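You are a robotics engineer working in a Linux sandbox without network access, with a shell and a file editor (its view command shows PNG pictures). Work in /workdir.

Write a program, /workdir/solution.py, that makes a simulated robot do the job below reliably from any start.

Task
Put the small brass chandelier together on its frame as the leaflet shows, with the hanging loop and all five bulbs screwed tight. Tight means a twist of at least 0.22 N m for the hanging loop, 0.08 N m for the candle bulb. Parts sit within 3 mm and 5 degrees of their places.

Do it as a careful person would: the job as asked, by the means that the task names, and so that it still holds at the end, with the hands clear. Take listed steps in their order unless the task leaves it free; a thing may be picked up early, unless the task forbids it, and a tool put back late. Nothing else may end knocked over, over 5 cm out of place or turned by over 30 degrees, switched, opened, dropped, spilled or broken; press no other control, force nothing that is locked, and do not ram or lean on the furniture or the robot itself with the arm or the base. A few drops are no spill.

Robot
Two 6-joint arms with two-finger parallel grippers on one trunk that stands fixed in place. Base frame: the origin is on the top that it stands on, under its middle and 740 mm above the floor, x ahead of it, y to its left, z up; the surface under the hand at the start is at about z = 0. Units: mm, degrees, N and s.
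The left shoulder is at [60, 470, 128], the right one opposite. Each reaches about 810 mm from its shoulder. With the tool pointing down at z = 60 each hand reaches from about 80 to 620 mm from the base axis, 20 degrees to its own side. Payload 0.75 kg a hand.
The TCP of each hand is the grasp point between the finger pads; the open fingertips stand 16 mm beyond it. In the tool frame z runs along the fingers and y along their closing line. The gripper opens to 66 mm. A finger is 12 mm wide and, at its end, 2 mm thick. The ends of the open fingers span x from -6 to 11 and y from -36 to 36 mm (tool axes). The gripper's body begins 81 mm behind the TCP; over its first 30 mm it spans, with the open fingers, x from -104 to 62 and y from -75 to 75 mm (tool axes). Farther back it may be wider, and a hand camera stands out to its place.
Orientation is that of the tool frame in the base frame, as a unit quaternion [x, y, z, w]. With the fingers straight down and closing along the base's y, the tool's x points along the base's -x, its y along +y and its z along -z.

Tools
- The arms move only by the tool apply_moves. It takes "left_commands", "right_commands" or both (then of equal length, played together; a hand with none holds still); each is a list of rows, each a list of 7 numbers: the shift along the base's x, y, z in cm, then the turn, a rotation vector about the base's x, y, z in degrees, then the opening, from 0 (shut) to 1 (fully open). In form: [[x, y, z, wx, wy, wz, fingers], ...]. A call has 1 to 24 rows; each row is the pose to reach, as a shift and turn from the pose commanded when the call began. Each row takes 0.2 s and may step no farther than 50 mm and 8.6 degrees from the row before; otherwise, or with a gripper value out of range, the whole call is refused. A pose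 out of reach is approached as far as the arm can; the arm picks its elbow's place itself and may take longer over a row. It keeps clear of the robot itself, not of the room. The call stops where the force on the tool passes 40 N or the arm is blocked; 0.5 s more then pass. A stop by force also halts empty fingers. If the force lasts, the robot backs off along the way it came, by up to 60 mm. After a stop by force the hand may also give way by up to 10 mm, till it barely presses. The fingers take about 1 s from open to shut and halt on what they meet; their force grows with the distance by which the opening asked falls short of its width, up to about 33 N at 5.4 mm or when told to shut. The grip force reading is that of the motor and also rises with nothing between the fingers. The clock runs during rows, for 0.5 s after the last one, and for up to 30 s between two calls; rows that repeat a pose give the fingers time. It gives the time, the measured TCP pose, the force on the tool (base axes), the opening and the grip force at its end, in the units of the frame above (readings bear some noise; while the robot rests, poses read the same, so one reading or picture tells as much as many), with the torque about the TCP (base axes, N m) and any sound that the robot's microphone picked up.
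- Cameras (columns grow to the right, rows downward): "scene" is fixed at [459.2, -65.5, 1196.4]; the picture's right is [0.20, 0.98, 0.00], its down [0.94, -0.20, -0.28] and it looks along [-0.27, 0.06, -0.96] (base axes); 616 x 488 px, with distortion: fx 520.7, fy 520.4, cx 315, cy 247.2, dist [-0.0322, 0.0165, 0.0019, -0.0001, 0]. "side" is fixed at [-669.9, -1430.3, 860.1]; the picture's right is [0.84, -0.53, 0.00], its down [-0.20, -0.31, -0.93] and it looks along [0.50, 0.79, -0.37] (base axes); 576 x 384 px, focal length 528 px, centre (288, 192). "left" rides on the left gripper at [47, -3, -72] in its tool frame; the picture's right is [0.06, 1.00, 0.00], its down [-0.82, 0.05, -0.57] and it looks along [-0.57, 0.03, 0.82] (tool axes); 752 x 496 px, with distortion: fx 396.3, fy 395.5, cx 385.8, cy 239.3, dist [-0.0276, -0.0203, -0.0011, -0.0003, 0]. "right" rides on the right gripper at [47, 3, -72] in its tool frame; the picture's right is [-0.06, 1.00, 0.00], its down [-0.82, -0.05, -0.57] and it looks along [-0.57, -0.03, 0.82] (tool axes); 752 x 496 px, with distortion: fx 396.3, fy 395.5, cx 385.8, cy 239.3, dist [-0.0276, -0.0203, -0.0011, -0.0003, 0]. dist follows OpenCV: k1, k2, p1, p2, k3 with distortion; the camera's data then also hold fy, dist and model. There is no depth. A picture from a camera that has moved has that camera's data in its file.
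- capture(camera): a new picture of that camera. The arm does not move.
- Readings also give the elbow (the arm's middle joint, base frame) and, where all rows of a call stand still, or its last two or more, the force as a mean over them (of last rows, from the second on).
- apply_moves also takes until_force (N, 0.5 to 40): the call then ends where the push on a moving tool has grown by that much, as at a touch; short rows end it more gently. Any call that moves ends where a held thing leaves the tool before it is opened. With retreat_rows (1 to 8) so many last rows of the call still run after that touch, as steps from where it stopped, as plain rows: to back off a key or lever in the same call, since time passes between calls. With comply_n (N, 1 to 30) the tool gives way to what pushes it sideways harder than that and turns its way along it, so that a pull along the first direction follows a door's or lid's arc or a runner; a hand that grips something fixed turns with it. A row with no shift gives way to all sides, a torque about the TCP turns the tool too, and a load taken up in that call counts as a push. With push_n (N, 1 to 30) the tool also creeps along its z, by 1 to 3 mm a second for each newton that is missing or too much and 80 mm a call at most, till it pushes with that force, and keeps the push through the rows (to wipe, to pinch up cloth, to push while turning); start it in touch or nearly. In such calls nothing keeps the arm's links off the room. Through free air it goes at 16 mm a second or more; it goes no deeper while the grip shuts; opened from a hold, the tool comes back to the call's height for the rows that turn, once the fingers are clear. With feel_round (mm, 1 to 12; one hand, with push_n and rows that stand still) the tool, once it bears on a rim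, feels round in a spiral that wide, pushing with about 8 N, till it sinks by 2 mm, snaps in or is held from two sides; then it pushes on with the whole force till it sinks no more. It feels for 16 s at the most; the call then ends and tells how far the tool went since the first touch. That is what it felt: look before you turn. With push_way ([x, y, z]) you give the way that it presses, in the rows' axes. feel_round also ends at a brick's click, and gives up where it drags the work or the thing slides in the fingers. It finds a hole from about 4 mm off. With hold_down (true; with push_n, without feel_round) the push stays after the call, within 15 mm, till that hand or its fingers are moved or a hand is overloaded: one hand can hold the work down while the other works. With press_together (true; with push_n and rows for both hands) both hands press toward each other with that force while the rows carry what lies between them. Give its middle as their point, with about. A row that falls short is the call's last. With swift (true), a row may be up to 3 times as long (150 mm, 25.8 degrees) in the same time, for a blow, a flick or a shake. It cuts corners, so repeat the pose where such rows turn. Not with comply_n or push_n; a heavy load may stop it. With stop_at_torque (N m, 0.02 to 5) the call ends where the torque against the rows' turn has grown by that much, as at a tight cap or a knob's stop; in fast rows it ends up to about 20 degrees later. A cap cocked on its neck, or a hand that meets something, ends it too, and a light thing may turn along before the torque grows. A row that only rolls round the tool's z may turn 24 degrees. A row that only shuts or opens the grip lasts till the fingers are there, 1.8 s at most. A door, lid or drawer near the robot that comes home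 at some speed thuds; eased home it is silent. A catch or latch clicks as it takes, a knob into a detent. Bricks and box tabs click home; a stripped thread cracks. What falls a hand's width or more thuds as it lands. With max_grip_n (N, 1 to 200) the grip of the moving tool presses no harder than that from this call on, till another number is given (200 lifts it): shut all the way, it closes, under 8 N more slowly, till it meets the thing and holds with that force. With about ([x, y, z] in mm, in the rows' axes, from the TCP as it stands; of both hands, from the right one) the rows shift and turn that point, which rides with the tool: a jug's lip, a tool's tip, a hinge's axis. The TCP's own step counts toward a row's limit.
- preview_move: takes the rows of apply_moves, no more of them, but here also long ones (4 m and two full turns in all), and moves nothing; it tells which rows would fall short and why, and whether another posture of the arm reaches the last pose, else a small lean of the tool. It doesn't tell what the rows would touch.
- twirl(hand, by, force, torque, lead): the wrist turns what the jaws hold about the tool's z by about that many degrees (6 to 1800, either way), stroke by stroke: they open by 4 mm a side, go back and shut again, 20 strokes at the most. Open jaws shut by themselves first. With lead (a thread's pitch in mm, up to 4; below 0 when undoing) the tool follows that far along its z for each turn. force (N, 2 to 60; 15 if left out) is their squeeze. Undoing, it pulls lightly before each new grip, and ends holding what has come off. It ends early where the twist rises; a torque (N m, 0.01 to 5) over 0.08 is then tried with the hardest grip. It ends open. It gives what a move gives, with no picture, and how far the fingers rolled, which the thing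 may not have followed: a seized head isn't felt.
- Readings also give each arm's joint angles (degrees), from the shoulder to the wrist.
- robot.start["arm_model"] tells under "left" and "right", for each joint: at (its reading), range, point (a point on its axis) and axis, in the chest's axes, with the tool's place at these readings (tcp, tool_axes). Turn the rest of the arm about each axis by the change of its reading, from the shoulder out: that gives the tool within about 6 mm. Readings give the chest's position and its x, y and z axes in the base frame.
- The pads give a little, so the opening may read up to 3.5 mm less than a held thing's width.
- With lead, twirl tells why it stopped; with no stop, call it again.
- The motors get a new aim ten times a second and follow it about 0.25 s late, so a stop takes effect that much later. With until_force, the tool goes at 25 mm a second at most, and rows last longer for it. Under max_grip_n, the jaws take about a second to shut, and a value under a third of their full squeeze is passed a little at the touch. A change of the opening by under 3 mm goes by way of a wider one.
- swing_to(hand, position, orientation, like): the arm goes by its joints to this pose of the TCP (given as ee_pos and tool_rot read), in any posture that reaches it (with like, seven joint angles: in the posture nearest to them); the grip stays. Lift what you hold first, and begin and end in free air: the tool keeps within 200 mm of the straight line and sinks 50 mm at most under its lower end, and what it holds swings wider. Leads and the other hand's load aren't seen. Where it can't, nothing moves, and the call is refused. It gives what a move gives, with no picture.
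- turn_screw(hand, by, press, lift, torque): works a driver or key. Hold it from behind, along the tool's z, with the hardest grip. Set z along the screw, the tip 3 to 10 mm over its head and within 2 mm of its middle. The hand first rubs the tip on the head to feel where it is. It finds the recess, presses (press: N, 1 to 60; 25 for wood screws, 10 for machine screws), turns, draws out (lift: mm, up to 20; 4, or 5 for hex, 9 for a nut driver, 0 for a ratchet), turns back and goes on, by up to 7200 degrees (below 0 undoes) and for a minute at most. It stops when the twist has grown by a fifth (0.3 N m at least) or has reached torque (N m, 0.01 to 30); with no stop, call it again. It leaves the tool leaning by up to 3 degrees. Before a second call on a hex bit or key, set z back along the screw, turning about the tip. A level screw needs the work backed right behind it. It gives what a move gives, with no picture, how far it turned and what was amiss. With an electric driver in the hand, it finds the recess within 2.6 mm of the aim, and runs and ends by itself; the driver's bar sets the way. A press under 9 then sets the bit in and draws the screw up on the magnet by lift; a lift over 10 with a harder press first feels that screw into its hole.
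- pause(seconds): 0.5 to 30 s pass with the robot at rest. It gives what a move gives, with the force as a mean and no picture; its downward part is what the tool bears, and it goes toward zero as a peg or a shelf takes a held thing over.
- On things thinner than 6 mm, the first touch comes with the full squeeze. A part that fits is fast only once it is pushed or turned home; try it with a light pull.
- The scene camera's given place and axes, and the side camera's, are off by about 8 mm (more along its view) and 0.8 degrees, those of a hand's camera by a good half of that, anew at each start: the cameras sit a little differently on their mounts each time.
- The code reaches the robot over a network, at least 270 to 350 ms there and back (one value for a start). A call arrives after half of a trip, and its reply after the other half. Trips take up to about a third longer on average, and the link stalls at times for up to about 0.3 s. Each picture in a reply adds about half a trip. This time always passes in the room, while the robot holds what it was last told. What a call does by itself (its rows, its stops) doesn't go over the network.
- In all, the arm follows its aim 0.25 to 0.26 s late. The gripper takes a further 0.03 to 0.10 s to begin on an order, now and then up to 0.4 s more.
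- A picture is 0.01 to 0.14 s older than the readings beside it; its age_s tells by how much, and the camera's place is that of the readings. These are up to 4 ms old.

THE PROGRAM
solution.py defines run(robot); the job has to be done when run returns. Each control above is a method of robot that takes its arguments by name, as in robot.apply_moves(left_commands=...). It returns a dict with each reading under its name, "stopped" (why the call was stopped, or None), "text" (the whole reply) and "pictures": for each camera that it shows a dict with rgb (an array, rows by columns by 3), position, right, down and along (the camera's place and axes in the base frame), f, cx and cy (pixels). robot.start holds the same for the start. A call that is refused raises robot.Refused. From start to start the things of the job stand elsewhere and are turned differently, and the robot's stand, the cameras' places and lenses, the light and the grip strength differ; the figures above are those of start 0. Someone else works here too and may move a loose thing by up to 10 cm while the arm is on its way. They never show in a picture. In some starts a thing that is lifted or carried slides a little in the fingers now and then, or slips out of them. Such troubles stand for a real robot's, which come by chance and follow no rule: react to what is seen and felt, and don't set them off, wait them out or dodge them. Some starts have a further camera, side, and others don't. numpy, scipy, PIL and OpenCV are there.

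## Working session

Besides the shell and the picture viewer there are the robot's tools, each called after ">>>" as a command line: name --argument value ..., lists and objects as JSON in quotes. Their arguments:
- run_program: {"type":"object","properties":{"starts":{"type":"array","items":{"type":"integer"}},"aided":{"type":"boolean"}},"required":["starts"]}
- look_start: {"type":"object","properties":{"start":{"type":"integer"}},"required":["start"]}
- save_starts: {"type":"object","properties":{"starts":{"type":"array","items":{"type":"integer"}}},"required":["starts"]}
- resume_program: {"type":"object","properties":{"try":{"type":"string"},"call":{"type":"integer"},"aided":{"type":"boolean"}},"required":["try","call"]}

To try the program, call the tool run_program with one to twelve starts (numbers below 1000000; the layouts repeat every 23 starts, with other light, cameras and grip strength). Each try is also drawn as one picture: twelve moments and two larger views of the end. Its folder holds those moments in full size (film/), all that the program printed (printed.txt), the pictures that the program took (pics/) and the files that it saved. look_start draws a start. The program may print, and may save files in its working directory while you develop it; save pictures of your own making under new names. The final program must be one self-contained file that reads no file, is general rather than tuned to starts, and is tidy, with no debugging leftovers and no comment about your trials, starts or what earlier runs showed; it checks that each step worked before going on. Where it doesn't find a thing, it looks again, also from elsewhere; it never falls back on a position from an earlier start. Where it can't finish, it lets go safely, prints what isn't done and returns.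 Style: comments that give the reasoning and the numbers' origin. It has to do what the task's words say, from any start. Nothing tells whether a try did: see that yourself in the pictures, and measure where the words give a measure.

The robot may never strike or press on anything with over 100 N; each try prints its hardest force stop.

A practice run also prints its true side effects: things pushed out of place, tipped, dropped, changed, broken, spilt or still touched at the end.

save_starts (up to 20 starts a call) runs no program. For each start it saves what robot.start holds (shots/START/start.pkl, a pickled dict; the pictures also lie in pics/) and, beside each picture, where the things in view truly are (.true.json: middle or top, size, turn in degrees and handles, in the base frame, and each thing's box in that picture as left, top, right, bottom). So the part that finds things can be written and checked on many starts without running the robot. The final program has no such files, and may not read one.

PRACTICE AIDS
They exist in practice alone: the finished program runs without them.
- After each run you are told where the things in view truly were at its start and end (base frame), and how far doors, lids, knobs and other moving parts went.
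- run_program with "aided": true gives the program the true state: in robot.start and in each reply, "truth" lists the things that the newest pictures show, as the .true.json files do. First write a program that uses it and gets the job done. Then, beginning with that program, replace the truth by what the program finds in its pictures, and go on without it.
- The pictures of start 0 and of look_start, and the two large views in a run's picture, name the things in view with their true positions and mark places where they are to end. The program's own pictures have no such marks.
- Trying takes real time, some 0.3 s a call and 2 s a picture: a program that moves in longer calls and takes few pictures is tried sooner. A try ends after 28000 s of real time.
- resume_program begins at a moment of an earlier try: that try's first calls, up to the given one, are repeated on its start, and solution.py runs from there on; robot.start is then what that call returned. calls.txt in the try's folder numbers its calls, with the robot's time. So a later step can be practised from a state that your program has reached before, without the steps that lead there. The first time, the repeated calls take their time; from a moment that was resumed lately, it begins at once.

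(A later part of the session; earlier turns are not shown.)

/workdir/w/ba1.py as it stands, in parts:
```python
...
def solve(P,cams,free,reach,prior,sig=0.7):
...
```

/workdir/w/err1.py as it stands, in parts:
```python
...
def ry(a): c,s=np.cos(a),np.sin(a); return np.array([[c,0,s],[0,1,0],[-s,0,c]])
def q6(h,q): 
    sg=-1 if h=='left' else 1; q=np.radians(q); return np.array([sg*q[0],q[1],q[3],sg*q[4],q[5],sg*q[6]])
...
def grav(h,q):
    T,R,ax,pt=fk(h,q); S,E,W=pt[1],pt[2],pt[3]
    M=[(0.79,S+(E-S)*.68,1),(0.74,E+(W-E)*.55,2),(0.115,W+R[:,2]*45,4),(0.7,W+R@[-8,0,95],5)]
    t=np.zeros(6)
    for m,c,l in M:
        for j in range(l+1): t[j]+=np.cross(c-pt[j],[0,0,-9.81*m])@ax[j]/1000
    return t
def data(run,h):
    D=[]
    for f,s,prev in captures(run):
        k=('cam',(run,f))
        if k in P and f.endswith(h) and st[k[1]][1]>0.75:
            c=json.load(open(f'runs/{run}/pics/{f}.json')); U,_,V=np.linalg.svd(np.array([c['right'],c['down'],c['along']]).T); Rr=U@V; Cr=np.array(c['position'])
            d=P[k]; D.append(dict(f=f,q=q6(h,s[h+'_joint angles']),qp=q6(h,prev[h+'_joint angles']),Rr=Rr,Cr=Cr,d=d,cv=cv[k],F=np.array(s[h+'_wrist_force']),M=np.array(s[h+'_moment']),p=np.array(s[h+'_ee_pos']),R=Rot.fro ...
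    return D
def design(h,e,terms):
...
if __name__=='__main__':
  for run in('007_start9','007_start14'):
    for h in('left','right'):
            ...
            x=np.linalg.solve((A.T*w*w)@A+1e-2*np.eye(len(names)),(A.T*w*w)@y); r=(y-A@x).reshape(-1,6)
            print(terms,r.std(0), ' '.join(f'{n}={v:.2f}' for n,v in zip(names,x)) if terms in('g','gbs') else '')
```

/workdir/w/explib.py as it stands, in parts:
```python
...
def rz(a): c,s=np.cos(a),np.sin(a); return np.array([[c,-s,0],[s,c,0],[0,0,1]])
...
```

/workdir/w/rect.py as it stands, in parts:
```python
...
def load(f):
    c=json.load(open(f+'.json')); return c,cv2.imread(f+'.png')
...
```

```bash
cd /workdir; export OMP_NUM_THREADS=1 OPENBLAS_NUM_THREADS=1; cat > w/err2.py <<'E'
from err1 import *
for run in('007_start9','007_start14'):
    for h in('left','right'):
        D=data(run,h); print('=====',run,h,len(D))
        for terms in('B','gB','gbB','gsB','gbsB'):
            A=np.vstack([design(h,e,terms)[0] for e in D]); names=design(h,D[0],terms)[1]; y=np.concatenate([e['d'] for e in D]); w=np.tile([1,1,1,6,6,6.],len(D))
            keep=np.ones(len(y),bool)
            for it in range(3):
                ww=w*keep
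                x=np.linalg.solve((A.T*ww*ww)@A+1e-3*np.eye(len(names)),(A.T*ww*ww)@y); r=(y-A@x).reshape(-1,6)
                e=np.linalg.norm(r*w[:6],axis=1); keep=np.repeat(e<3*np.median(e),6)
            print(terms,keep.sum()//6,r[keep[::6]].std(0), ' '.join(f'{n}={v:.2f}' for n,v in zip(names,x)))
        print(np.median([e['cv'] for e in D],0))
E
python3 w/err2.py; python3 - <<'E'
import pickle
s=pickle.load(open('/workdir/shots/9/start.pkl','rb'))
for k,v in s.items():
    if k not in('pictures','text','truth'): print(k,v)
E
```

```text
===== 007_start9 left 38
B 37 [0.28 0.22 0.25 0.04 0.04 0.02] mx=-3.75 my=-1.29 mz=0.70 mrx=0.31 mry=-0.39 mrz=1.98 o1=-0.12 o2=-0.36 o3=-0.13 o4=0.52 o5=0.64 Bx=2.82 By=-2.18 Bz=-2.54 Brx=0.06 Bry=0.40
gB 38 [0.3  0.22 0.28 0.04 0.04 0.02] mx=-3.72 my=-1.36 mz=0.38 mrx=0.29 mry=-0.40 mrz=1.98 o1=-0.12 o2=-0.35 o3=-0.22 o4=0.52 o5=0.67 g2=-0.01 g3=0.01 g4=-0.13 g5=-0.24 g6=-0.66 Bx=2.76 By=-2.10 Bz=-2.88 Brx=0.11 Bry=0.45
gbB 38 [0.3  0.21 0.28 0.04 0.04 0.02] mx=-3.71 my=-1.36 mz=0.39 mrx=0.29 mry=-0.40 mrz=1.98 o1=-0.12 o2=-0.33 o3=-0.26 o4=0.52 o5=0.68 g2=-0.01 g3=0.02 g4=-0.14 g5=-0.25 g6=-0.95 b1=-0.00 b2=0.01 b3=0.00 b4=-0.00 b5=0.00 b6=-0.01 Bx=2.75 By=-2.08 Bz=-2.88 Brx=0.11 Bry=0.45
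gsB 37 [0.29 0.18 0.25 0.03 0.04 0.02] mx=-3.72 my=-1.25 mz=0.43 mrx=0.30 mry=-0.40 mrz=1.98 o1=-0.11 o2=-0.34 o3=-0.22 o4=0.52 o5=0.67 g2=-0.01 g3=0.01 g4=-0.14 g5=-0.25 g6=0.91 sg4=0.00 sg5=0.01 sg6=-0.05 Bx=2.66 By=-2.10 Bz=-2.86 Brx=0.11 Bry=0.44
gbsB 38 [0.3  0.21 0.28 0.04 0.04 0.02] mx=-3.72 my=-1.35 mz=0.39 mrx=0.29 mry=-0.40 mrz=1.98 o1=-0.12 o2=-0.33 o3=-0.28 o4=0.52 o5=0.68 g2=-0.01 g3=0.02 g4=-0.15 g5=-0.29 g6=1.01 sg4=0.01 sg5=0.01 sg6=-0.06 b1=-0.00 b2=0.01 b3=0.00 b4=-0.00 b5=0.00 b6=-0.01 Bx=2.73 By=-2.08 Bz=-2.87 Brx=0.11 Bry=0.45
[0.58 0.47 0.52 0.09 0.11 0.05]
===== 007_start9 right 39
B 38 [0.21 0.17 0.3  0.03 0.05 0.05] mx=-0.21 my=2.55 mz=0.19 mrx=-0.47 mry=0.34 mrz=4.02 o1=-0.52 o2=-0.23 o3=-0.10 o4=2.12 o5=-2.11 Bx=-7.28 By=-2.76 Bz=-4.09 Brx=0.24 Bry=0.22
gB 38 [0.2  0.17 0.28 0.04 0.05 0.05] mx=-0.20 my=2.59 mz=0.16 mrx=-0.46 mry=0.33 mrz=4.02 o1=-0.51 o2=-0.22 o3=0.23 o4=2.15 o5=-2.10 g2=-0.00 g3=-0.09 g4=0.17 g5=0.00 g6=4.57 Bx=-7.06 By=-2.76 Bz=-4.14 Brx=0.25 Bry=0.19
gbB 38 [0.21 0.16 0.28 0.04 0.05 0.05] mx=-0.21 my=2.61 mz=0.11 mrx=-0.47 mry=0.33 mrz=4.03 o1=-0.51 o2=-0.22 o3=0.27 o4=2.15 o5=-2.09 g2=-0.00 g3=-0.10 g4=0.13 g5=-0.02 g6=3.81 b1=0.01 b2=0.01 b3=0.01 b4=-0.01 b5=-0.01 b6=-0.01 Bx=-7.02 By=-2.76 Bz=-4.23 Brx=0.23 Bry=0.20
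gsB 38 [0.2  0.17 0.28 0.04 0.05 0.05] mx=-0.22 my=2.59 mz=0.16 mrx=-0.46 mry=0.32 mrz=4.02 o1=-0.51 o2=-0.22 o3=0.24 o4=2.15 o5=-2.11 g2=-0.00 g3=-0.09 g4=0.13 g5=-0.05 g6=-0.06 sg4=0.02 sg5=0.02 sg6=0.13 Bx=-7.07 By=-2.76 Bz=-4.13 Brx=0.24 Bry=0.19
gbsB 38 [0.21 0.17 0.29 0.03 0.05 0.04] mx=-0.22 my=2.62 mz=0.12 mrx=-0.47 mry=0.32 mrz=4.02 o1=-0.51 o2=-0.22 o3=0.33 o4=2.15 o5=-2.10 g2=-0.01 g3=-0.12 g4=0.11 g5=-0.10 g6=-0.43 sg4=0.01 sg5=0.03 sg6=0.12 b1=0.01 b2=0.01 b3=0.01 b4=-0.00 b5=-0.01 b6=-0.01 Bx=-7.04 By=-2.76 Bz=-4.21 Brx=0.23 Bry=0.20
[0.57 0.41 0.62 0.09 0.1  0.04]
===== 007_start14 left 7
B 7 [0.21 0.29 0.15 0.05 0.04 0.02] mx=1.99 my=6.58 mz=-6.75 mrx=0.12 mry=-0.31 mrz=3.08 o1=0.75 o2=0.32 o3=-0.18 o4=-2.25 o5=-0.54 Bx=-3.37 By=1.87 Bz=-5.49 Brx=-0.16 Bry=-0.21
gB 7 [0.22 0.25 0.13 0.03 0.03 0.02] mx=2.32 my=6.80 mz=-4.98 mrx=0.05 mry=-0.35 mrz=3.02 o1=0.70 o2=0.48 o3=-1.83 o4=-2.28 o5=-0.46 g2=-0.02 g3=0.43 g4=-0.13 g5=-1.95 g6=0.65 Bx=-3.56 By=2.25 Bz=-3.44 Brx=-0.07 Bry=-0.13
gbB 7 [0.16 0.2  0.13 0.03 0.03 0.03] mx=2.49 my=6.82 mz=-4.05 mrx=0.07 mry=-0.32 mrz=3.00 o1=0.67 o2=0.53 o3=-1.82 o4=-2.26 o5=-0.61 g2=-0.02 g3=0.46 g4=-0.18 g5=-1.57 g6=1.99 b1=-0.03 b2=-0.02 b3=-0.02 b4=-0.01 b5=0.01 b6=0.00 Bx=-3.61 By=2.34 Bz=-1.86 Brx=-0.12 Bry=-0.15
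gsB 7 [0.23 0.2  0.11 0.03 0.02 0.02] mx=2.30 my=6.70 mz=-5.21 mrx=0.06 mry=-0.41 mrz=3.02 o1=0.69 o2=0.47 o3=-2.03 o4=-2.45 o5=-0.37 g2=-0.03 g3=0.46 g4=-3.10 g5=-1.71 g6=-0.01 sg4=0.41 sg5=-0.00 sg6=0.12 Bx=-3.55 By=2.38 Bz=-3.98 Brx=-0.00 Bry=-0.07
gbsB 7 [0.15 0.18 0.09 0.02 0.02 0.02] mx=2.32 my=6.75 mz=-6.29 mrx=0.12 mry=-0.33 mrz=3.06 o1=0.72 o2=0.42 o3=-1.59 o4=-2.47 o5=-0.63 g2=-0.02 g3=0.39 g4=-4.27 g5=0.48 g6=0.01 sg4=0.50 sg5=-0.08 sg6=0.17 b1=-0.02 b2=-0.00 b3=0.00 b4=-0.04 b5=0.02 b6=0.00 Bx=-3.96 By=2.37 Bz=-4.14 Brx=-0.01 Bry=-0.07
[0.45 0.35 0.44 0.07 0.1  0.04]
===== 007_start14 right 39
B 39 [0.19 0.22 0.19 0.03 0.03 0.02] mx=2.80 my=1.69 mz=-7.83 mrx=0.33 mry=-0.16 mrz=1.95 o1=0.60 o2=-0.59 o3=-0.30 o4=-1.89 o5=1.23 Bx=3.09 By=1.40 Bz=-3.93 Brx=-0.18 Bry=0.61
gB 39 [0.19 0.22 0.19 0.03 0.03 0.02] mx=2.83 my=1.70 mz=-7.91 mrx=0.33 mry=-0.16 mrz=1.95 o1=0.60 o2=-0.59 o3=-0.24 o4=-1.91 o5=1.22 g2=-0.00 g3=-0.02 g4=-0.12 g5=0.03 g6=-1.03 Bx=3.00 By=1.34 Bz=-3.94 Brx=-0.21 Bry=0.64
gbB 39 [0.19 0.22 0.18 0.03 0.03 0.02] mx=2.84 my=1.71 mz=-7.89 mrx=0.33 mry=-0.17 mrz=1.95 o1=0.60 o2=-0.60 o3=-0.25 o4=-1.90 o5=1.22 g2=-0.00 g3=-0.02 g4=-0.11 g5=0.03 g6=-1.07 b1=0.00 b2=-0.01 b3=-0.00 b4=0.01 b5=-0.00 b6=0.00 Bx=3.02 By=1.33 Bz=-3.92 Brx=-0.21 Bry=0.64
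gsB 39 [0.2  0.22 0.18 0.03 0.03 0.02] mx=2.86 my=1.70 mz=-7.92 mrx=0.33 mry=-0.15 mrz=1.95 o1=0.60 o2=-0.59 o3=-0.29 o4=-1.91 o5=1.22 g2=-0.00 g3=-0.01 g4=-0.09 g5=-0.02 g6=0.10 sg4=-0.02 sg5=0.00 sg6=-0.03 Bx=2.97 By=1.34 Bz=-3.96 Brx=-0.20 Bry=0.65
gbsB 39 [0.2  0.22 0.18 0.03 0.03 0.02] mx=2.87 my=1.71 mz=-7.90 mrx=0.34 mry=-0.15 mrz=1.95 o1=0.60 o2=-0.60 o3=-0.30 o4=-1.91 o5=1.22 g2=-0.00 g3=-0.01 g4=-0.08 g5=-0.02 g6=0.12 sg4=-0.02 sg5=0.00 sg6=-0.04 b1=0.00 b2=-0.01 b3=-0.00 b4=0.00 b5=-0.00 b6=-0.00 Bx=2.99 By=1.33 Bz=-3.95 Brx=-0.21 Bry=0.65
[0.54 0.41 0.57 0.08 0.1  0.05]
stopped None
time 0.0
left_ee_pos [285.5, 209.3, 306.4]
left_tool_rot [0.001, 1.0, 0.005, -0.004]
left_wrist_force [-0.5, -0.7, 0.4]
left_moment [0.04, -0.01, 0.03]
left_grip_width 65.8
left_grasp_force 0.0
left_joint angles [49.2, -0.4, 0.0, 75.4, 0.0, 105.8, 49.0]
left_elbow [100.1, 426.3, 430.6]
right_ee_pos [272.4, -95.4, 305.9]
right_tool_rot [-0.003, 1.0, -0.005, -0.003]
right_wrist_force [-1.3, -0.2, 0.2]
right_moment [-0.02, -0.01, 0.01]
right_grip_width 65.9
right_grasp_force 0.0
right_joint angles [60.4, 19.4, 0.0, 48.2, 0.1, 113.1, 60.0]
right_elbow [136.8, -335.7, 389.7]
chest position [-0.1, -0.1, 127.8]
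chest axes [[1.0, 0.0004, 0.0], [-0.0004, 1.0, 0.0], [0.0, 0.0, 1.0]]
arm_model {'left': {'at': [49.18, -0.37, 0.0, 75.35, -0.03, 105.77, 49.01], 'range': [[-175.0, 175.0], [-104.0, 70.0], [0.0, 0.0], [2.0, 178.0], [-175.0, 175.0], [-105.0, 126.0], [-175.0, 175.0]], 'point': [[60.0, 470.0, -48.0], [60.0, 470.0, 0.0], [60.0, 470.0, 0.0], [97.7, 426.4, 300.4], [224.0, 280.2, 352.2], [287.1, 207.1, 378.1], [286.3, 208.2, 273.4]], 'axis': [[0.0, 0.0, -1.0], [0.7567, 0.6537, 0.0], [0.0, 0.0, 0.0], [0.7567, 0.6537, 0.0], [-0.6314, 0.7309, -0.259], [0.7566, 0.6539, 0.0006], [0.0082, -0.0103, 0.9999]], 'slides': [False, False, False, False, False, False, False], 'tcp': [285.6, 209.2, 178.4], 'tool_axes': [[-1.0, 0.0018, 0.0074], [0.0019, 0.9999, 0.0103], [-0.0074, 0.0103, -0.9999]]}, 'right': {'at': [60.38, 19.37, 0.0, 48.21, 0.12, 113.13, 60.02], 'range': [[-175.0, 175.0], [-104.0, 70.0], [0.0, 0.0], [2.0, 178.0], [-175.0, 175.0], [-105.0, 126.0], [-175.0, 175.0]], 'point': [[60.0, -470.0, -48.0], [60.0, -470.0, 0.0], [60.0, -470.0, 0.0], [136.9, -334.7, 263.3], [228.3, -173.9, 339.6], [274.0, -93.6, 377.7], [273.2, -94.6, 272.9]], 'axis': [[0.0, 0.0, 1.0], [-0.8693, 0.4942, 0.0], [0.0, 0.0, 0.0], [-0.8693, 0.4942, 0.0], [0.4569, 0.8037, 0.3813], [-0.8697, 0.4935, 0.0019], [-0.0078, -0.0099, -0.9999]], 'slides': [False, False, False, False, False, False, False], 'tcp': [272.5, -95.5, 177.9], 'tool_axes': [[-1.0, -0.0063, 0.0071], [-0.0063, 0.9999, -0.0099], [-0.007, -0.0099, -0.9999]]}}
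```

```bash
cd /workdir; export OMP_NUM_THREADS=1 OPENBLAS_NUM_THREADS=1; cat > w/servo.py <<'E'
from err1 import *
exec(open('w/explib.py').read().split('def rx')[0])
def ik(h,p,R,q0):
    S=np.array([60,470 if h=='left' else -470,128.]); w=np.array(p)-199.8*R[:,2]-S
    a1=np.arctan2(w[1],w[0]); r=np.hypot(w[0],w[1]); d=np.hypot(r,w[2]); L1=np.hypot(59.5,300); L2=300
    b=np.arctan2(59.5,300); g=np.arccos(min(1,(d*d-L1*L1-L2*L2)/(2*L1*L2)))
    a2=np.arctan2(r,w[2])-np.arctan2(L2*np.sin(g),L1+L2*np.cos(g))-b; a3=g+b
    M=(rz(a1)@ry(a2+a3)).T@R
    return np.array([a1,a2,a3,np.arctan2(M[1,2],M[0,2]),np.arccos(M[2,2]),np.arctan2(M[2,1],-M[2,0])])
run=sys.argv[1]; h=sys.argv[2]
L=pickle.load(open(f'runs/{run}/log.pkl','rb')); qp=None
for e in L:
    if e['kind']=='apply_moves' and h+'_commands' in e['kw']:
        q=q6(h,e['r'][h+'_joint angles']); qc=ik(h,*e['cmd'][h],q)
        if qp is not None and abs(qc-qp).max()>1e-4: print(e['n'],'move',np.degrees(qc-qp).round(0),'err',np.degrees(q-qc),'g',grav(h,q)[1:5],np.array(e['r'][h+'_ee_pos'])-e['cmd'][h][0],e['r'][h+'_wrist_force'],e['r'][h+'_moment'], 'OOR' if 'out of reach' in e['r']['text'] else '')
        qp=qc
E
python3 w/servo.py 007_start14 right; python3 w/servo.py 007_start9 left | head -30;  python3 - <<'E'
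import pickle
L=pickle.load(open('/workdir/runs/007_start9/log.pkl','rb'))
print([e for e in L if e['kind']=='apply_moves'][3]['r']['text'])
E
```

```text
37 move [ 43.  30. -21.   0.  -9. -17.] err [-0.71 -0.05 -0.56  0.9   1.31 -0.51] g [ 5.05  3.55 -0.02  0.05] [-0.9 -3.6  3.4] [-1.3, -1.8, -1.7] [0.01, -0.06, 0.0] 
38 move [ 14.  -1.  11. -11.  -7.  18.] err [-0.74  0.61 -0.73  1.2   0.63 -1.13] g [5.05 3.61 0.14 0.01] [ 0.83  0.49 -0.71] [0.6, 2.3, 1.8] [-0.07, 0.04, -0.03] 
40 move [-39.  -3. -15.  13.  18. -79.] err [-0.93  0.46 -1.13  1.    1.9  -0.33] g [ 4.39  3.32 -0.07 -0.03] [-1.54 -3.35  3.56] [-2.8, -0.7, -2.2] [0.0, -0.12, -0.04] 
42 move [ 46.  -9.  20.  -2. -15.  79.] err [-0.57 -0.6  -0.38  0.89  0.77 -0.53] g [3.63 3.6  0.   0.06] [-1.09 -3.13  5.69] [0.1, -0.8, 0.1] [0.0, 0.0, 0.0] 
44 move [ 0. 10. -0. -4.  2. 49.] err [ 0.25 -1.04  0.79  0.23  0.08 -0.17] g [ 4.58  3.49  0.1  -0.11] [-3.08 -3.91  2.58] [-1.0, -2.5, -0.1] [0.08, 0.05, 0.02] 
46 move [ -75.  -14.   30.   41.  -13. -164.] err [-0.77 -0.31 -0.03 -0.35  1.99  0.1 ] g [ 2.93  3.3  -0.44 -0.2 ] [-5.48 -3.94  2.6 ] [-2.0, 0.4, -1.3] [-0.04, -0.1, -0.06] 
48 move [ 68.   3. -28. -35.  10. 146.] err [-0.3  -0.77  0.45  0.63 -0.   -0.11] g [3.51 3.61 0.01 0.06] [-1.78 -2.41  1.93] [-1.5, -2.0, -2.0] [0.09, 0.01, -0.02] 
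50 move [ 0.  1. -2. -0.  1. -1.] err [-0.23 -0.6   0.11  0.6   0.3   0.22] g [3.63 3.6  0.02 0.06] [-1.56 -2.27  2.12] [-0.1, -1.6, -2.1] [0.06, 0.01, 0.02] 
52 move [ -2.  14. -12.  -1.  -0.  -0.] err [-0.08 -0.32 -0.35  0.7   0.57 -0.16] g [5.2  3.6  0.03 0.04] [-2.14 -1.04  3.99] [-1.4, -1.5, -2.0] [0.1, 0.06, 0.02] 
54 move [ -15.   15.  -20.   -0.    0. -131.] err [-0.2   0.87 -1.61  0.55  2.59 -0.  ] g [ 6.8   3.53 -0.06  0.02] [-2.03 -2.55  0.98] [-2.6, -3.1, -2.1] [0.0, -0.01, -0.02] 
56 move [-31. -30.  22.   0.  12.  48.] err [-1.28  1.19 -1.53  1.    1.43 -1.07] g [ 3.56  3.4  -0.05  0.03] [ 3.02 -2.31  1.2 ] [3.1, 0.3, 1.7] [0.0, -0.04, -0.02] 
58 move [ 46.  -7.  20.   0. -13.  46.] err [-1.11 -0.62 -0.69  0.8   1.11 -1.01] g [ 2.84  3.62 -0.01  0.06] [ 0.52 -3.93  6.84] [0.2, 0.4, 1.0] [-0.09, 0.03, -0.02] 
60 move [ 13. -36.  43.  -6. -35. -11.] err [-2.12 -0.68 -1.23  2.52  2.12 -2.99] g [-0.34  3.98  0.02  0.38] [-1.59 -3.91  6.49] [0.4, -0.3, 0.5] [-0.09, 0.07, -0.03] 
62 move [-39.  60. -74.   6.  42. -36.] err [-0.63 -0.25 -0.62  1.2   1.77 -0.4 ] g [ 5.33  3.5  -0.05  0.03] [-4.07 -3.74  4.77] [-2.0, -2.4, -1.2] [0.05, -0.04, 0.0] 
64 move [ 1. -0.  1. -1. -1. -1.] err [-0.85  0.38 -1.41  1.46  2.1  -0.42] g [ 5.37  3.51 -0.04  0.03] [-1.71 -2.64  5.24] [-0.5, -0.1, 1.1] [-0.06, 0.07, 0.01] 
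66 move [ 39. -43.  60. -14. -46.  71.] err [-1.19 -0.66 -0.82  1.75  1.44 -2.47] g [1.12 4.   0.15 0.39] [ 0.21 -3.88  5.16] [0.7, 1.3, 1.5] [-0.1, 0.03, -0.03] 
68 move [ -71.   16.  -14.   57.   34. -126.] err [-0.58  0.21 -0.68  0.02  2.27  0.3 ] g [ 2.35  3.5  -0.51 -0.09] [-3.26 -2.96  3.73] [-1.4, 0.6, -1.1] [-0.08, -0.04, -0.04] 
70 move [ 48.  10. -33. -36.   6.  73.] err [-0.9  -0.22 -0.16  1.14  0.83 -0.59] g [ 3.47  3.58 -0.1   0.18] [-1.03 -2.76  1.83] [-1.2, -1.8, -1.6] [0.06, 0.0, 0.0] 
72 move [ 13.  37. -35.  -5.  10. 100.] err [ 0.11 -0.82  0.86 -0.2  -0.14 -0.11] g [7.1  3.46 0.05 0.02] [-0.88 -2.89  2.04] [-1.9, -3.7, -2.4] [0.07, -0.07, 0.0] 
74 move [  0. -43.  45.   2.  -2. -57.] err [-0.2   0.17 -0.72  0.69  0.73  0.15] g [ 2.75  3.52 -0.02  0.06] [-1.14  0.13  3.36] [1.0, 2.3, 1.5] [0.03, -0.03, 0.0] 
76 move [-17.  29. -29.  -2.   1. -46.] err [-0.69 -0.52  0.52  1.2   1.2  -0.44] g [ 5.73  3.49 -0.04  0.03] [-3.32 -5.75  1.73] [-2.2, -2.4, -2.6] [0.02, 0.05, 0.0] 
78 move [ 0. -2.  3. -0. -3.  0.] err [-0.79  1.11 -0.93  1.15  1.73 -0.72] g [ 5.74  3.53 -0.04  0.05] [ 1.24 -1.71 -3.12] [2.4, 2.9, 2.1] [-0.05, 0.05, 0.01] 
80 move [-32. -17.  25.  21. -10. -26.] err [-0.7   0.74 -0.74  0.44  1.86 -0.18] g [ 4.03  3.62 -0.29  0.06] [-0.57 -3.   -0.23] [2.7, 0.3, 1.1] [-0.05, -0.01, 0.02] 
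82 move [ 17.  28. -35. -20.  11.  -4.] err [-0.48  0.74 -1.59  1.1   2.24 -0.07] g [ 6.77  3.49 -0.06  0.01] [-1.78 -1.34  2.09] [-3.5, -2.0, -2.2] [0.06, -0.04, 0.0] 
84 move [-15. -13.   9.  -0.   4.  -8.] err [-0.52  2.39 -2.67  1.1   2.28 -0.32] g [ 5.59  3.42 -0.06 -0.  ] [ 4.14  2.86 -2.59] [4.2, 1.8, 0.9] [0.05, -0.07, 0.0] 
86 move [41. -5. 13. -2. -7. 88.] err [-0.74 -0.15 -0.22  1.02  0.81 -0.74] g [5.   3.58 0.03 0.04] [-0.35 -3.    2.34] [-1.1, -3.3, -0.9] [-0.04, 0.05, 0.03] 
88 move [-22.  -8.   3.   2.   5. -47.] err [-0.77  1.18 -0.97  1.    1.39 -0.31] g [ 4.22  3.51 -0.03  0.03] [ 1.46 -0.34 -1.2 ] [0.8, 1.0, -2.0] [0.03, -0.1, 0.02] 
90 move [-20.  -3.  35.  26. -30. -45.] err [-1.04 -0.35 -0.16  0.21  1.86 -0.47] g [ 3.68  3.45 -0.34 -0.05] [-2.36 -5.41  3.52] [-0.2, -0.2, 1.6] [-0.07, 0.03, 0.02] 
92 move [ 1.  1. -1. -2. -1.  4.] err [-0.95 -0.29  0.32  0.49  1.97 -0.71] g [ 3.8   3.42 -0.31 -0.05] [-4.84 -5.35  1.25] [-1.9, -1.2, -1.4] [0.03, 0.08, 0.04] 
94 move [  0. -31.  19.  -8. -13.  25.] err [-2.4   0.36 -1.06  2.07  2.62 -2.78] g [ 1.    3.88 -0.23  0.28] [-1.03 -2.93  4.01] [0.5, -0.2, 0.8] [-0.01, 0.07, 0.05] 
96 move [ 48.  15. -33. -17.  28.  34.] err [-0.98 -0.15 -0.42  1.32  1.05 -1.17] g [ 2.31  3.71 -0.02  0.21] [-0.62 -2.94  2.49] [0.5, -1.6, -2.0] [0.12, -0.01, -0.02] 
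98 move [-25.  20. -11.  -4.   2. -22.] err [-0.67 -0.11 -0.54  1.07  1.34 -0.72] g [4.47 3.65 0.01 0.07] [-2.22 -2.45  2.98] [-1.5, -1.6, -2.4] [0.11, 0.01, 0.01] 
100 move [  1. -18.   4.  13.  10. -23.] err [-0.93  1.26 -1.85  0.84  2.29 -0.36] g [ 2.52  3.5  -0.15  0.09] [ 1.49 -0.8   4.28] [1.0, 0.8, 1.0] [0.01, -0.06, 0.0] 
102 move [ 24.  49. -40.  -8.  -2. 154.] err [ 0.15 -0.84  1.22 -0.62 -0.17 -0.27] g [ 7.39  3.55  0.05 -0.01] [-0.37 -4.2   1.09] [-2.2, -3.8, -1.3] [0.08, -0.08, -0.01] 
104 move [ -55.  -46.   37.    4.    3. -155.] err [-1.38  1.3  -1.22  0.97  1.71 -0.83] g [ 2.79  3.5  -0.1   0.09] [ 1.91 -2.6  -0.12] [0.0, 0.1, -1.7] [0.0, -0.11, -0.01] 
106 move [ 1.  2. -4. -1.  3. -1.] err [-1.69  0.83 -1.46  1.59  1.97 -1.  ] g [ 2.91  3.44 -0.09  0.08] [-0.18 -3.28  3.31] [-1.2, -0.6, -2.0] [0.06, -0.08, 0.02] 
108 move [ 56.  15. -11.  -2. -17.  63.] err [-0.8  -0.06 -0.55  1.38  1.12 -0.93] g [ 4.75  3.71 -0.02  0.27] [ 0.29 -2.85  2.25] [-0.8, -3.0, -1.0] [-0.11, 0.0, 0.0] 
110 move [-4. -0. 12. -5. 10. 25.] err [-0.09  0.23 -0.4   0.72  0.2  -0.5 ] g [4.62 3.6  0.07 0.01] [-1.66  1.8   0.97] [1.3, 1.6, 1.4] [0.06, -0.01, 0.07] 
112 move [ -6.  24. -37.   4.  10. -11.] err [-0.31 -0.78  1.23  0.7  -0.35 -0.07] g [6.84 3.49 0.01 0.05] [-1.41 -2.49  0.22] [-2.4, -3.0, -2.0] [0.05, -0.07, 0.03] 
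114 move [-15.  -6.  20.   0. -13. -49.] err [-0.57  1.27 -0.91  1.1   1.54 -0.24] g [ 6.54  3.61 -0.04  0.03] [-0.21 -0.67 -4.8 ] [2.2, 3.4, 1.1] [-0.08, 0.04, -0.03] 
116 move [ -4. -23.  21.  -5. -10.  52.] err [-0.35  0.44 -0.67  0.97  0.83 -0.82] g [4.19 3.76 0.07 0.19] [-0.48  0.89  0.23] [2.3, 1.9, 1.5] [-0.03, 0.08, -0.01] 
117 move [-25. -18.   4.   5.  26.  -4.] err [-0.92  0.12 -0.61  0.7   0.89 -0.92] g [1.81 3.4  0.01 0.05] [-0.8 -1.4  2.5] [-0.1, 1.1, -0.6] [0.02, -0.11, 0.02] 
118 move [ 58.  -7.  12. -53. -21.  50.] err [-0.04 -0.81 -0.64  0.43  0.04 -1.31] g [1.14 3.57 0.56 0.23] [-1.4 -2.8  5.5] [0.4, -0.6, 1.5] [-0.01, 0.09, -0.04] 
135 move [-66.   6. -11.  53.  21. -58.] err [-1.19 -0.22 -0.64  0.5   0.66 -0.99] g [1.61 3.39 0.   0.06] [-1.5 -2.7  3.9] [-1.4, -0.3, -1.3] [0.01, -0.09, 0.01] 
3 move [ 77. -53.  51. -48.  -0.  75.] err [ 0.76  0.8  -1.08 -0.5   1.3  -0.15] g [-0.5   3.43  0.53  0.09] [0.28 1.15 4.92] [1.8, -1.1, 1.0] [0.02, -0.06, 0.11] 
5 move [-15.  31.   3.  12. -12.  40.] err [-0.14  0.17  0.09 -0.28  1.24 -0.73] g [ 2.26  3.18  0.43 -0.26] [-4.13 -1.51  1.6 ] [-1.8, -1.0, -0.3] [-0.09, 0.1, -0.05] 
7 move [-68.  35. -58.  36.   5. -94.] err [ 0.56  0.06  0.   -1.    0.64  0.66] g [6.4  3.62 0.04 0.04] [-0.53  2.13 -0.26] [-1.5, 3.8, -1.9] [-0.13, -0.02, -0.01] 
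9 move [ -3. -51.  30.   0.  22. -10.] err [ 2.5   0.26 -1.33 -0.9   0.97  2.41] g [0.6  3.24 0.02 0.05] [2.76 2.15 5.55] [0.8, -1.3, 1.1] [-0.08, -0.04, 0.0] 
11 move [ 26.  79. -70.  -3.  -0.  52.] err [ 0.04  0.59 -0.65 -0.71  1.47 -0.49] g [ 8.42  3.32  0.09 -0.1 ] [-3.47  0.32 -0.83] [-5.2, 3.5, -2.0] [-0.02, -0.08, 0.02] 
13 move [-41. -76.  78.   3. -21. -77.] err [ 0.94  0.73 -1.07 -0.79  0.2   0.7 ] g [1.3  3.63 0.01 0.18] [ 1.41 -3.76  3.26] [0.6, -1.7, 1.4] [-0.11, -0.01, 0.01] 
15 move [ 0.  0. -0.  0.  0.  1.] err [ 0.47  0.5  -0.78 -0.97  0.12  0.4 ] g [1.3  3.63 0.01 0.18] [-0.97 -3.22  2.83] [0.1, -1.3, 0.6] [-0.11, 0.03, 0.01] 
17 move [ 27. -22.  39.   1. -51.   7.] err [-0.56 -0.08 -0.6  -0.21  0.89 -0.1 ] g [-0.26  4.13 -0.01  0.53] [-2.54 -0.96  2.84] [0.8, -1.0, 1.1] [0.06, 0.07, -0.01] 
19 move [-10.  77. -94.  -1.  61.  38.] err [ 0.57 -0.28  1.57 -0.9  -0.29  0.22] g [6.89 3.51 0.04 0.03] [-0.24  3.12 -5.16] [-2.5, 4.6, -2.7] [-0.11, -0.03, 0.03] 
21 move [ 59. -18.  32. -26.  -3.  61.] err [ 0.09  0.34  0.15 -0.24  0.92 -0.46] g [ 5.11  3.43  0.35 -0.14] [-2.49  0.11 -2.14] [-3.1, 0.6, -2.2] [0.09, -0.07, 0.08] 
23 move [ -75.   -4.    9.   26.  -16. -134.] err [ 0.28  0.12 -0.09 -0.4  -0.23  0.41] g [ 4.83  3.64 -0.03  0.05] [ 0.55 -0.94 -0.05] [-0.2, 3.4, -0.9] [-0.1, -0.02, -0.03] 
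25 move [ 45.   7. -17.  -1.  16. 113.] err [ 0.51  0.71 -0.27 -0.84  1.04  0.46] g [ 5.46  3.49  0.08 -0.08] [-0.72  0.88 -2.59] [-2.0, 1.7, -3.0] [-0.08, -0.09, 0.01] 
27 move [ -33.    4.    0.   -6.    1. -108.] err [ 0.06 -0.29  0.49 -0.21 -0.1   0.18] g [ 5.76  3.49  0.06 -0.1 ] [-0.78  1.21 -0.09] [-0.8, 3.6, -1.6] [-0.08, -0.08, -0.03] 
29 move [-1. -1.  1.  3. -1. -0.] err [ 0.21  0.33 -0.25 -0.34  0.26  0.15] g [ 5.77  3.5   0.03 -0.1 ] [ 0.69 -0.43 -0.54] [1.1, -1.0, 1.0] [0.08, 0.08, -0.04] 
31 move [  7.  10.  -6.  -8. -16.  25.] err [ 0.15 -0.4   1.12 -0.2   0.08 -0.08] g [6.81 3.66 0.15 0.06] [-2.35  3.57 -2.55] [-3.1, 3.6, -0.3] [0.1, 0.04, -0.01] 
33 move [ 40.   1. -28.  13.  28. 126.] err [ 0.47  2.93 -5.1  -0.3   3.77  0.04] g [ 6.67  3.12  0.04 -0.05] [2.97 1.56 1.94] [-5.4, 1.6, -3.7] [-0.04, -0.12, 0.04] 
35 move [-22. -23.  37. -26. -24. -55.] err [ 0.85  1.38 -0.6  -0.43  1.78  0.66] g [4.67 3.62 0.35 0.12] [ 3.81  2.81 -5.81] [2.4, -2.1, 3.0] [0.12, 0.0, -0.06] 
37 move [10.  7. -9. 26. 13. 32.] err [-0.01  1.25 -1.61 -0.5   2.16 -0.23] g [ 5.18  3.44  0.06 -0.03] [-1.18 -1.33  0.25] [-2.0, 1.0, -3.0] [-0.1, -0.04, -0.01] 
39 move [ -43.    9.    4.   -2.    1. -108.] err [ 0.26 -0.48  0.75 -0.25 -0.38  0.53] g [ 5.96  3.48  0.02 -0.12] [ 0.46  2.05 -0.58] [-0.6, 3.6, -1.3] [-0.12, -0.03, -0.01] 
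41 move [ 31. -62.  73. -40. -54.  65.] err [ 1.43  0.08 -0.57 -0.78  1.8   1.1 ] g [0.06 3.94 0.4  0.24] [0.16 1.27 3.42] [1.2, -1.5, 1.4] [-0.01, -0.08, 0.11] 
43 move [-1. -2. -1.  4. -0. -4.] err [ 2.44 -0.05  0.11 -1.98  2.45  2.58] g [-0.12  3.98  0.39  0.28] [-0.97  2.88 -0.32] [1.0, 0.2, -0.3] [0.04, 0.07, -0.08] 
45 move [  3.  52. -79.  38.  59.  21.] err [ 0.87  1.02 -1.38 -1.1   1.76 -0.15] g [4.73 3.35 0.06 0.  ] [0.8  1.23 1.07] [-2.3, 1.3, -3.0] [-0.05, -0.05, 0.01] 
47 move [ 19.  -2.  15. -35.  -6.  25.] err [ 0.14  1.4  -1.46 -0.32  1.78 -0.78] g [ 4.6   3.43  0.43 -0.07] [2.24 0.27 0.06] [2.7, -1.0, 1.7] [0.05, 0.07, -0.03] 
49 move [ -61.  -48.   51.   51.  -40. -126.] err [ 0.51 -0.4  -0.4  -0.82  0.02  1.02] g [ 0.05  3.97 -0.18  0.38] [-0.63  0.01  3.48] [0.9, -0.8, 0.9] [-0.1, 0.0, -0.04] 
51 move [ 15.  45. -52. -16.  36. -19.] err [-0.24 -0.82  1.53  0.1  -0.91  0.33] g [ 4.22  3.57 -0.04  0.04] [-1.91  2.68 -2.74] [-1.5, 2.3, -2.1] [-0.05, -0.07, 0.0] 
53 move [ 19.  10. -19.   5.   6.  83.] err [ 0.69  0.67 -0.7  -1.05  0.93  0.57] g [ 5.37  3.45 -0.01  0.07] [ 0.84  0.24 -1.06] [-2.2, 2.3, -2.9] [0.03, 0.01, 0.07] 
55 move [-12.   8.  -4.  -5.  -1.   4.] err [ 0.58  0.17  0.02 -0.7   0.91  0.11] g [6.15 3.49 0.04 0.03] [-0.05  2.92 -1.17] [-1.2, 3.4, -1.1] [0.12, -0.01, 0.0] 
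57 move [ 0.  1. -2. -0.  0. -1.] err [ 0.37  0.26  0.15 -0.63  0.43  0.31] g [6.29 3.49 0.04 0.03] [-0.22  0.93 -2.23] [-2.6, 3.6, -3.1] [-0.1, -0.04, 0.0] 
59 move [ 22.  -7.  19.   0. -12.  13.] err [ 0.2   1.85 -1.1  -1.    1.35  0.14] g [5.88 3.6  0.05 0.01] [ 0.51 -3.23 -7.03] [3.6, -1.4, 2.5] [0.07, 0.05, 0.02] 
61 move [-44. -43.  61.  19. -50. -73.] err [ 1.15  0.57  0.11 -1.73 -0.76  2.32] g [ 1.42  3.91 -0.15  0.39] [ 1.37 -0.85 -3.11] [0.1, -1.1, 0.6] [0.1, 0.03, 0.04] 
time: 10.0
left_ee_pos: [255.2, 375.8, 183.2]
left_tool_rot: [0.748, 0.562, -0.29, 0.201]
left_wrist_force: [-1.8, -1.0, -0.3]
left_moment: [-0.09, 0.1, -0.05]
left_grip_width: 65.8
left_grasp_force: 0.0
left_joint angles: [-7.4, -19.7, 0.0, 128.7, 36.5, 91.5, -119.4]
left_elbow: [13.7, 465.1, 430.1]
right_ee_pos: [250.3, -430.2, 334.0]
right_tool_rot: [0.0, 1.0, 0.005, -0.002]
right_wrist_force: [1.0, 0.7, 1.4]
right_moment: [-0.04, 0.03, 0.0]
right_grip_width: 65.9
right_grasp_force: 0.0
right_joint angles: [11.2, -27.2, 0.0, 95.3, 0.7, 111.9, 11.4]
right_elbow: [-22.4, -488.4, 420.9]
left joints allow a turn about the tool's z of: [50.0, -290.0]
chest position: [-0.1, -0.1, 127.8]
chest axes: [[1.0, 0.0, 0.0], [0.0, 1.0, 0.0], [0.0, 0.0, 1.0]]
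```

```bash
cd /workdir; mkdir -p src; cat shots/9/pics/000_left.json; echo; cat runs/007_start9/pics/003_left.json 2>/dev/null | head -c 900; ls runs/007_start9/pics | head -8; cat > src/10_math.py <<'E'
import numpy as np
import cv2
from scipy.optimize import least_squares
from scipy.spatial.transform import Rotation

HANDS = ("left", "right")
UP = np.array([0.0, 0.0, 1.0])


# ---------------------------------------------------------------- geometry
# Lengths are in mm and angles in degrees. A pose is a 4 x 4 matrix.

def unit(v):
    return v / np.maximum(np.linalg.norm(v, axis=-1, keepdims=True), 1e-9)


def pose(at=(0, 0, 0), turn=(0, 0, 0)):
    """Pose from a place and a rotation vector."""
    T = np.eye(4)
    T[:3, :3] = cv2.Rodrigues(np.radians(np.asarray(turn, float)))[0]
    T[:3, 3] = at
    return T


def spin(axis, angle):
    """Turn about x, y or z (axis 0, 1, 2); an array of angles gives an array of poses."""
    angle = np.radians(angle)
    T = np.zeros(np.shape(angle) + (4, 4))
    i, j = (axis + 1) % 3, (axis + 2) % 3
    T[..., axis, axis] = T[..., 3, 3] = 1
    T[..., i, i] = T[..., j, j] = np.cos(angle)
    T[..., j, i] = np.sin(angle)
    T[..., i, j] = -np.sin(angle)
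    return T


def inv(T):
    return np.linalg.inv(T)


def put(T, points):
    """Points given in the frame(s) T, in the outer frame."""
    return points @ np.swapaxes(T[..., :3, :3], -1, -2) + T[..., None, :3, 3]


def between(A, B):
    """Shift and rotation vector, in the outer axes, that take pose A to pose B."""
    turn = Rotation.from_matrix(B[:3, :3] @ A[:3, :3].T).as_rotvec(degrees=True)
    return np.r_[B[:3, 3] - A[:3, 3], turn]


def moved(T, step):
    """The pose T after such a shift and turn."""
    out = pose(turn=step[3:]) @ T
    out[:3, 3] = T[:3, 3] + step[:3]
    return out


def angle_between(a, b):
    return np.degrees(np.arccos(np.clip(unit(a) @ unit(b), -1, 1)))

E
cat > src/20_kin.py <<'E'

# -------------------------------------------------------------- kinematics
# Link lengths and joint ranges as robot.start["arm_model"] gives them.

SHOULDER = {"left": np.array([60.0, 470.0, 128.0]), "right": np.array([60.0, -470.0, 128.0])}
ELBOW = np.array([59.5, 0.0, 300.0])
FOREARM, TOOL = 300.0, 199.8
JOINT_AXES = (2, 1, 1, 2, 1, 2)
JOINT_STEPS = [pose(v) for v in ([0, 0, 0], ELBOW, [0, 0, FOREARM], [0, 0, 0], [0, 0, 0], [0, 0, TOOL])]
# The ranges less a few degrees. The elbow stays 12 degrees short of straight (11) and the wrist
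# bent by 15, since small errors of the tool grow into large joint moves at those two places.
JOINT_LOW = np.array([-170, -98, 23, -170, 15, -170])
JOINT_HIGH = np.array([170, 67, 172, 170, 123, 170])
NO_ERROR = np.zeros(17)


def links(hand, q, error=NO_ERROR):
    """Poses at shoulder, elbow, wrist (three) and tool for joint angles q (..., 6).

    error: shift (3) and lean (2) of the arm's foot, then the zero error of each joint (6)."""
    T = pose(SHOULDER[hand] + error[:3], [error[3], error[4], 0])
    out = []
    for j in range(6):
        T = T @ spin(JOINT_AXES[j], q[..., j] + error[5 + j]) @ JOINT_STEPS[j]
        out.append(T)
    return out


def forward(hand, q, error=NO_ERROR):
    return links(hand, q, error)[-1]


def inverse(hand, T, error=NO_ERROR):
    """Joint angles, elbow up, for tool poses T (..., 4, 4). Out of reach, the elbow is straight."""
    T = inv(pose(SHOULDER[hand] + error[:3], [error[3], error[4], 0])) @ T
    x, y, z = np.moveaxis(T[..., :3, 3] - TOOL * T[..., :3, 2], -1, 0)
    upper, crook = np.linalg.norm(ELBOW), np.arctan2(ELBOW[0], ELBOW[2])
    bend = np.arccos(np.clip((x * x + y * y + z * z - upper ** 2 - FOREARM ** 2) / (2 * upper * FOREARM), -1, 1))
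    lift = np.arctan2(np.hypot(x, y), z) - np.arctan2(FOREARM * np.sin(bend), upper + FOREARM * np.cos(bend))
    q = np.degrees([np.arctan2(y, x), lift - crook, bend + crook])
    M = np.swapaxes(spin(2, q[0]) @ spin(1, q[1] + q[2]), -1, -2) @ T
    wrist = np.degrees([np.arctan2(M[..., 1, 2], M[..., 0, 2]), np.arccos(np.clip(M[..., 2, 2], -1, 1)),
                        np.arctan2(M[..., 2, 1], -M[..., 2, 0])])
    return np.stack([*q, *wrist], -1) - error[5:11]


def jacobian(hand, q):
    """Shift (mm) and turn (degrees) of the tool for a degree of each joint."""
    T = forward(hand, q)
    return np.array([between(T, U) * 100 for U in forward(hand, q + 0.01 * np.eye(6))]).T


def read_joints(hand, reply):
    """The readings count the left arm's three roll joints the other way round."""
    q = np.delete(np.array(reply[hand + "_joint angles"], float), 2)
    return q * ([-1, 1, 1, -1, 1, -1] if hand == "left" else 1)


def read_pose(hand, reply):
    return pose(reply[hand + "_ee_pos"], Rotation.from_quat(reply[hand + "_tool_rot"]).as_rotvec(degrees=True))

E
cat > w/x1.py <<'E'
import pickle
def run(robot):
    log=[]; r=robot.start
    aim={h:read_pose(h,r) for h in HANDS}; qa={h:inverse(h,aim[h]) for h in HANDS}
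    def go(qs,n,tag,hold=0,**kw):
        nonlocal r
        rows={}
        for h in HANDS:
            rows[h+'_commands']=[]
            for i in list(range(1,n+1))+[n]*hold:
                d=between(aim[h],forward(h,qa[h]+(qs[h]-qa[h])*i/n)); rows[h+'_commands'].append([*map(float,d[:3]/10),*map(float,d[3:]),1.0])
            qa[h]=qs[h].copy(); aim[h]=forward(h,qs[h])
        r=robot.apply_moves(**rows,**kw)
        log.append(dict(tag=tag,qa={h:qa[h].copy() for h in HANDS},r={k:v for k,v in r.items() if k!='pictures'}))
    def tool(p,yaw,pitch): return pose(p)@spin(2,yaw)@spin(1,180-pitch)
    for k,(pl,pr) in enumerate([(tool([300,200,260],-48,30),tool([400,-90,290],48,40)),(tool([200,300,200],-48,10),tool([230,-160,220],60,25))]):
        q0={'left':inverse('left',pl),'right':inverse('right',pr)}; print(q0)
        go(q0,20,'go')
        for i in range(2):
            r=robot.pause(seconds=1); log.append(dict(tag='pause',qa={h:qa[h].copy() for h in HANDS},r={k:v for k,v in r.items() if k!='pictures'}))
        d=np.array([1,1,-1,1,1,1.])
        for a in list(np.arange(1,7)*.25)+list(1.5-np.arange(1,13)*.25)+list(-1.5+np.arange(1,7)*.25):
            go({h:q0[h]+d*a for h in HANDS},1,'tri')
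        for a,n in((3,1),(0,1),(3,4),(0,4),(-1,1),(1,1),(-.5,1),(.5,1)):
            go({h:q0[h]+d*a for h in HANDS},n,'step')
            r=robot.pause(seconds=.5); log.append(dict(tag='pause',qa={h:qa[h].copy() for h in HANDS},r={k:v for k,v in r.items() if k!='pictures'}))
    pickle.dump(log,open('log.pkl','wb'))
E
cat src/10_math.py src/20_kin.py w/x1.py > solution.py
```

```text
{"position": [236.9, 207.1, 377.9], "right": [-0.0573, 0.9983, 0.0111], "down": [0.8214, 0.0408, 0.5689], "along": [0.5675, 0.0417, -0.8224], "f": 396.3, "cx": 385.8, "cy": 239.3, "fy": 395.5, "dist": [-0.0276, -0.0203, -0.0011, -0.0003, 0], "model": "radial", "age_s": 0.025}
000_left.json
000_left.png
000_right.json
000_right.png
000_scene.json
000_scene.png
000_side.json
000_side.png
```

>>> run_program --starts '[14]'

```text
start 14: the program ran to its end; ended at 115 s after 86 calls; force stops 0; side effects: none; picture: runs/009_start14/film.png
truly, at the start (base frame, mm): brass column middle [410.0, 265.0, 41.0], turned -107.0 degrees; brass crown middle [377.0, 369.0, 12.0], turned -84.0 degrees; candle sleeve middle [89.0, 329.0, 29.0], turned -114.0 degrees; candle sleeve middle [58.0, 274.0, 29.0], turned -95.0 degrees; candle sleeve middle [210.0, 189.0, 29.0], turned -130.0 degrees; candle sleeve middle [233.0, 350.0, 29.0], turned -104.0 degrees; candle sleeve middle [271.0, 223.0, 29.0], turned -122.0 degrees; hanging loop middle [311.0, 449.0, 27.0], turned -124.0 degrees; candle bulb middle [295.0, -214.0, 52.0], turned -117.0 degrees; candle bulb middle [265.0, -273.0, 52.0], turned -117.0 degrees; candle bulb middle [235.0, -332.0, 52.0], turned -117.0 degrees; candle bulb middle [339.0, -273.0, 52.0], turned -117.0 degrees; candle bulb middle [309.0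, -332.0, 52.0], turned -117.0 degrees; bulb holder middle [295.0, -288.0, 11.0], turned -117.0 degrees; leaflet middle [547.0, -206.0, 133.0], turned -87.0 degrees
truly, at the end (base frame, mm): brass column middle [410.0, 265.0, 41.0], turned -107.0 degrees; brass crown middle [377.0, 369.0, 12.0], turned -84.0 degrees; candle sleeve middle [58.0, 274.0, 29.0], turned -95.0 degrees; candle sleeve middle [210.0, 189.0, 29.0], turned -130.0 degrees; candle sleeve middle [233.0, 350.0, 29.0], turned -104.0 degrees; candle sleeve middle [271.0, 223.0, 29.0], turned -122.0 degrees; hanging loop middle [311.0, 449.0, 27.0], turned -124.0 degrees; candle bulb middle [295.0, -214.0, 52.0], turned -117.0 degrees; candle bulb middle [265.0, -273.0, 52.0], turned -117.0 degrees; candle bulb middle [235.0, -332.0, 52.0], turned -117.0 degrees; candle bulb middle [339.0, -273.0, 52.0], turned -117.0 degrees; candle bulb middle [309.0, -332.0, 52.0], turned -117.0 degrees; bulb holder middle [295.0, -288.0, 11.0], turned -117.0 degrees; leaflet middle [547.0, -206.0, 133.0], turned -87.0 degrees
{'left': array([-48.50653763, -18.47709522, 108.16393804,   0.29152776,
        60.31444583,  -0.58305435]), 'right': array([48.24037258,  4.36728948, 81.72254778, -0.19119989, 53.91056288,
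        0.29676259])}
{'left': array([-50.99994534, -33.11317023, 125.98257405,   0.53409185,
        77.14456427,  -3.07328517]), 'right': array([ 61.65554699, -16.69945669, 112.70063611,  -0.81607561,
        59.01054725,   1.92071182])}
```

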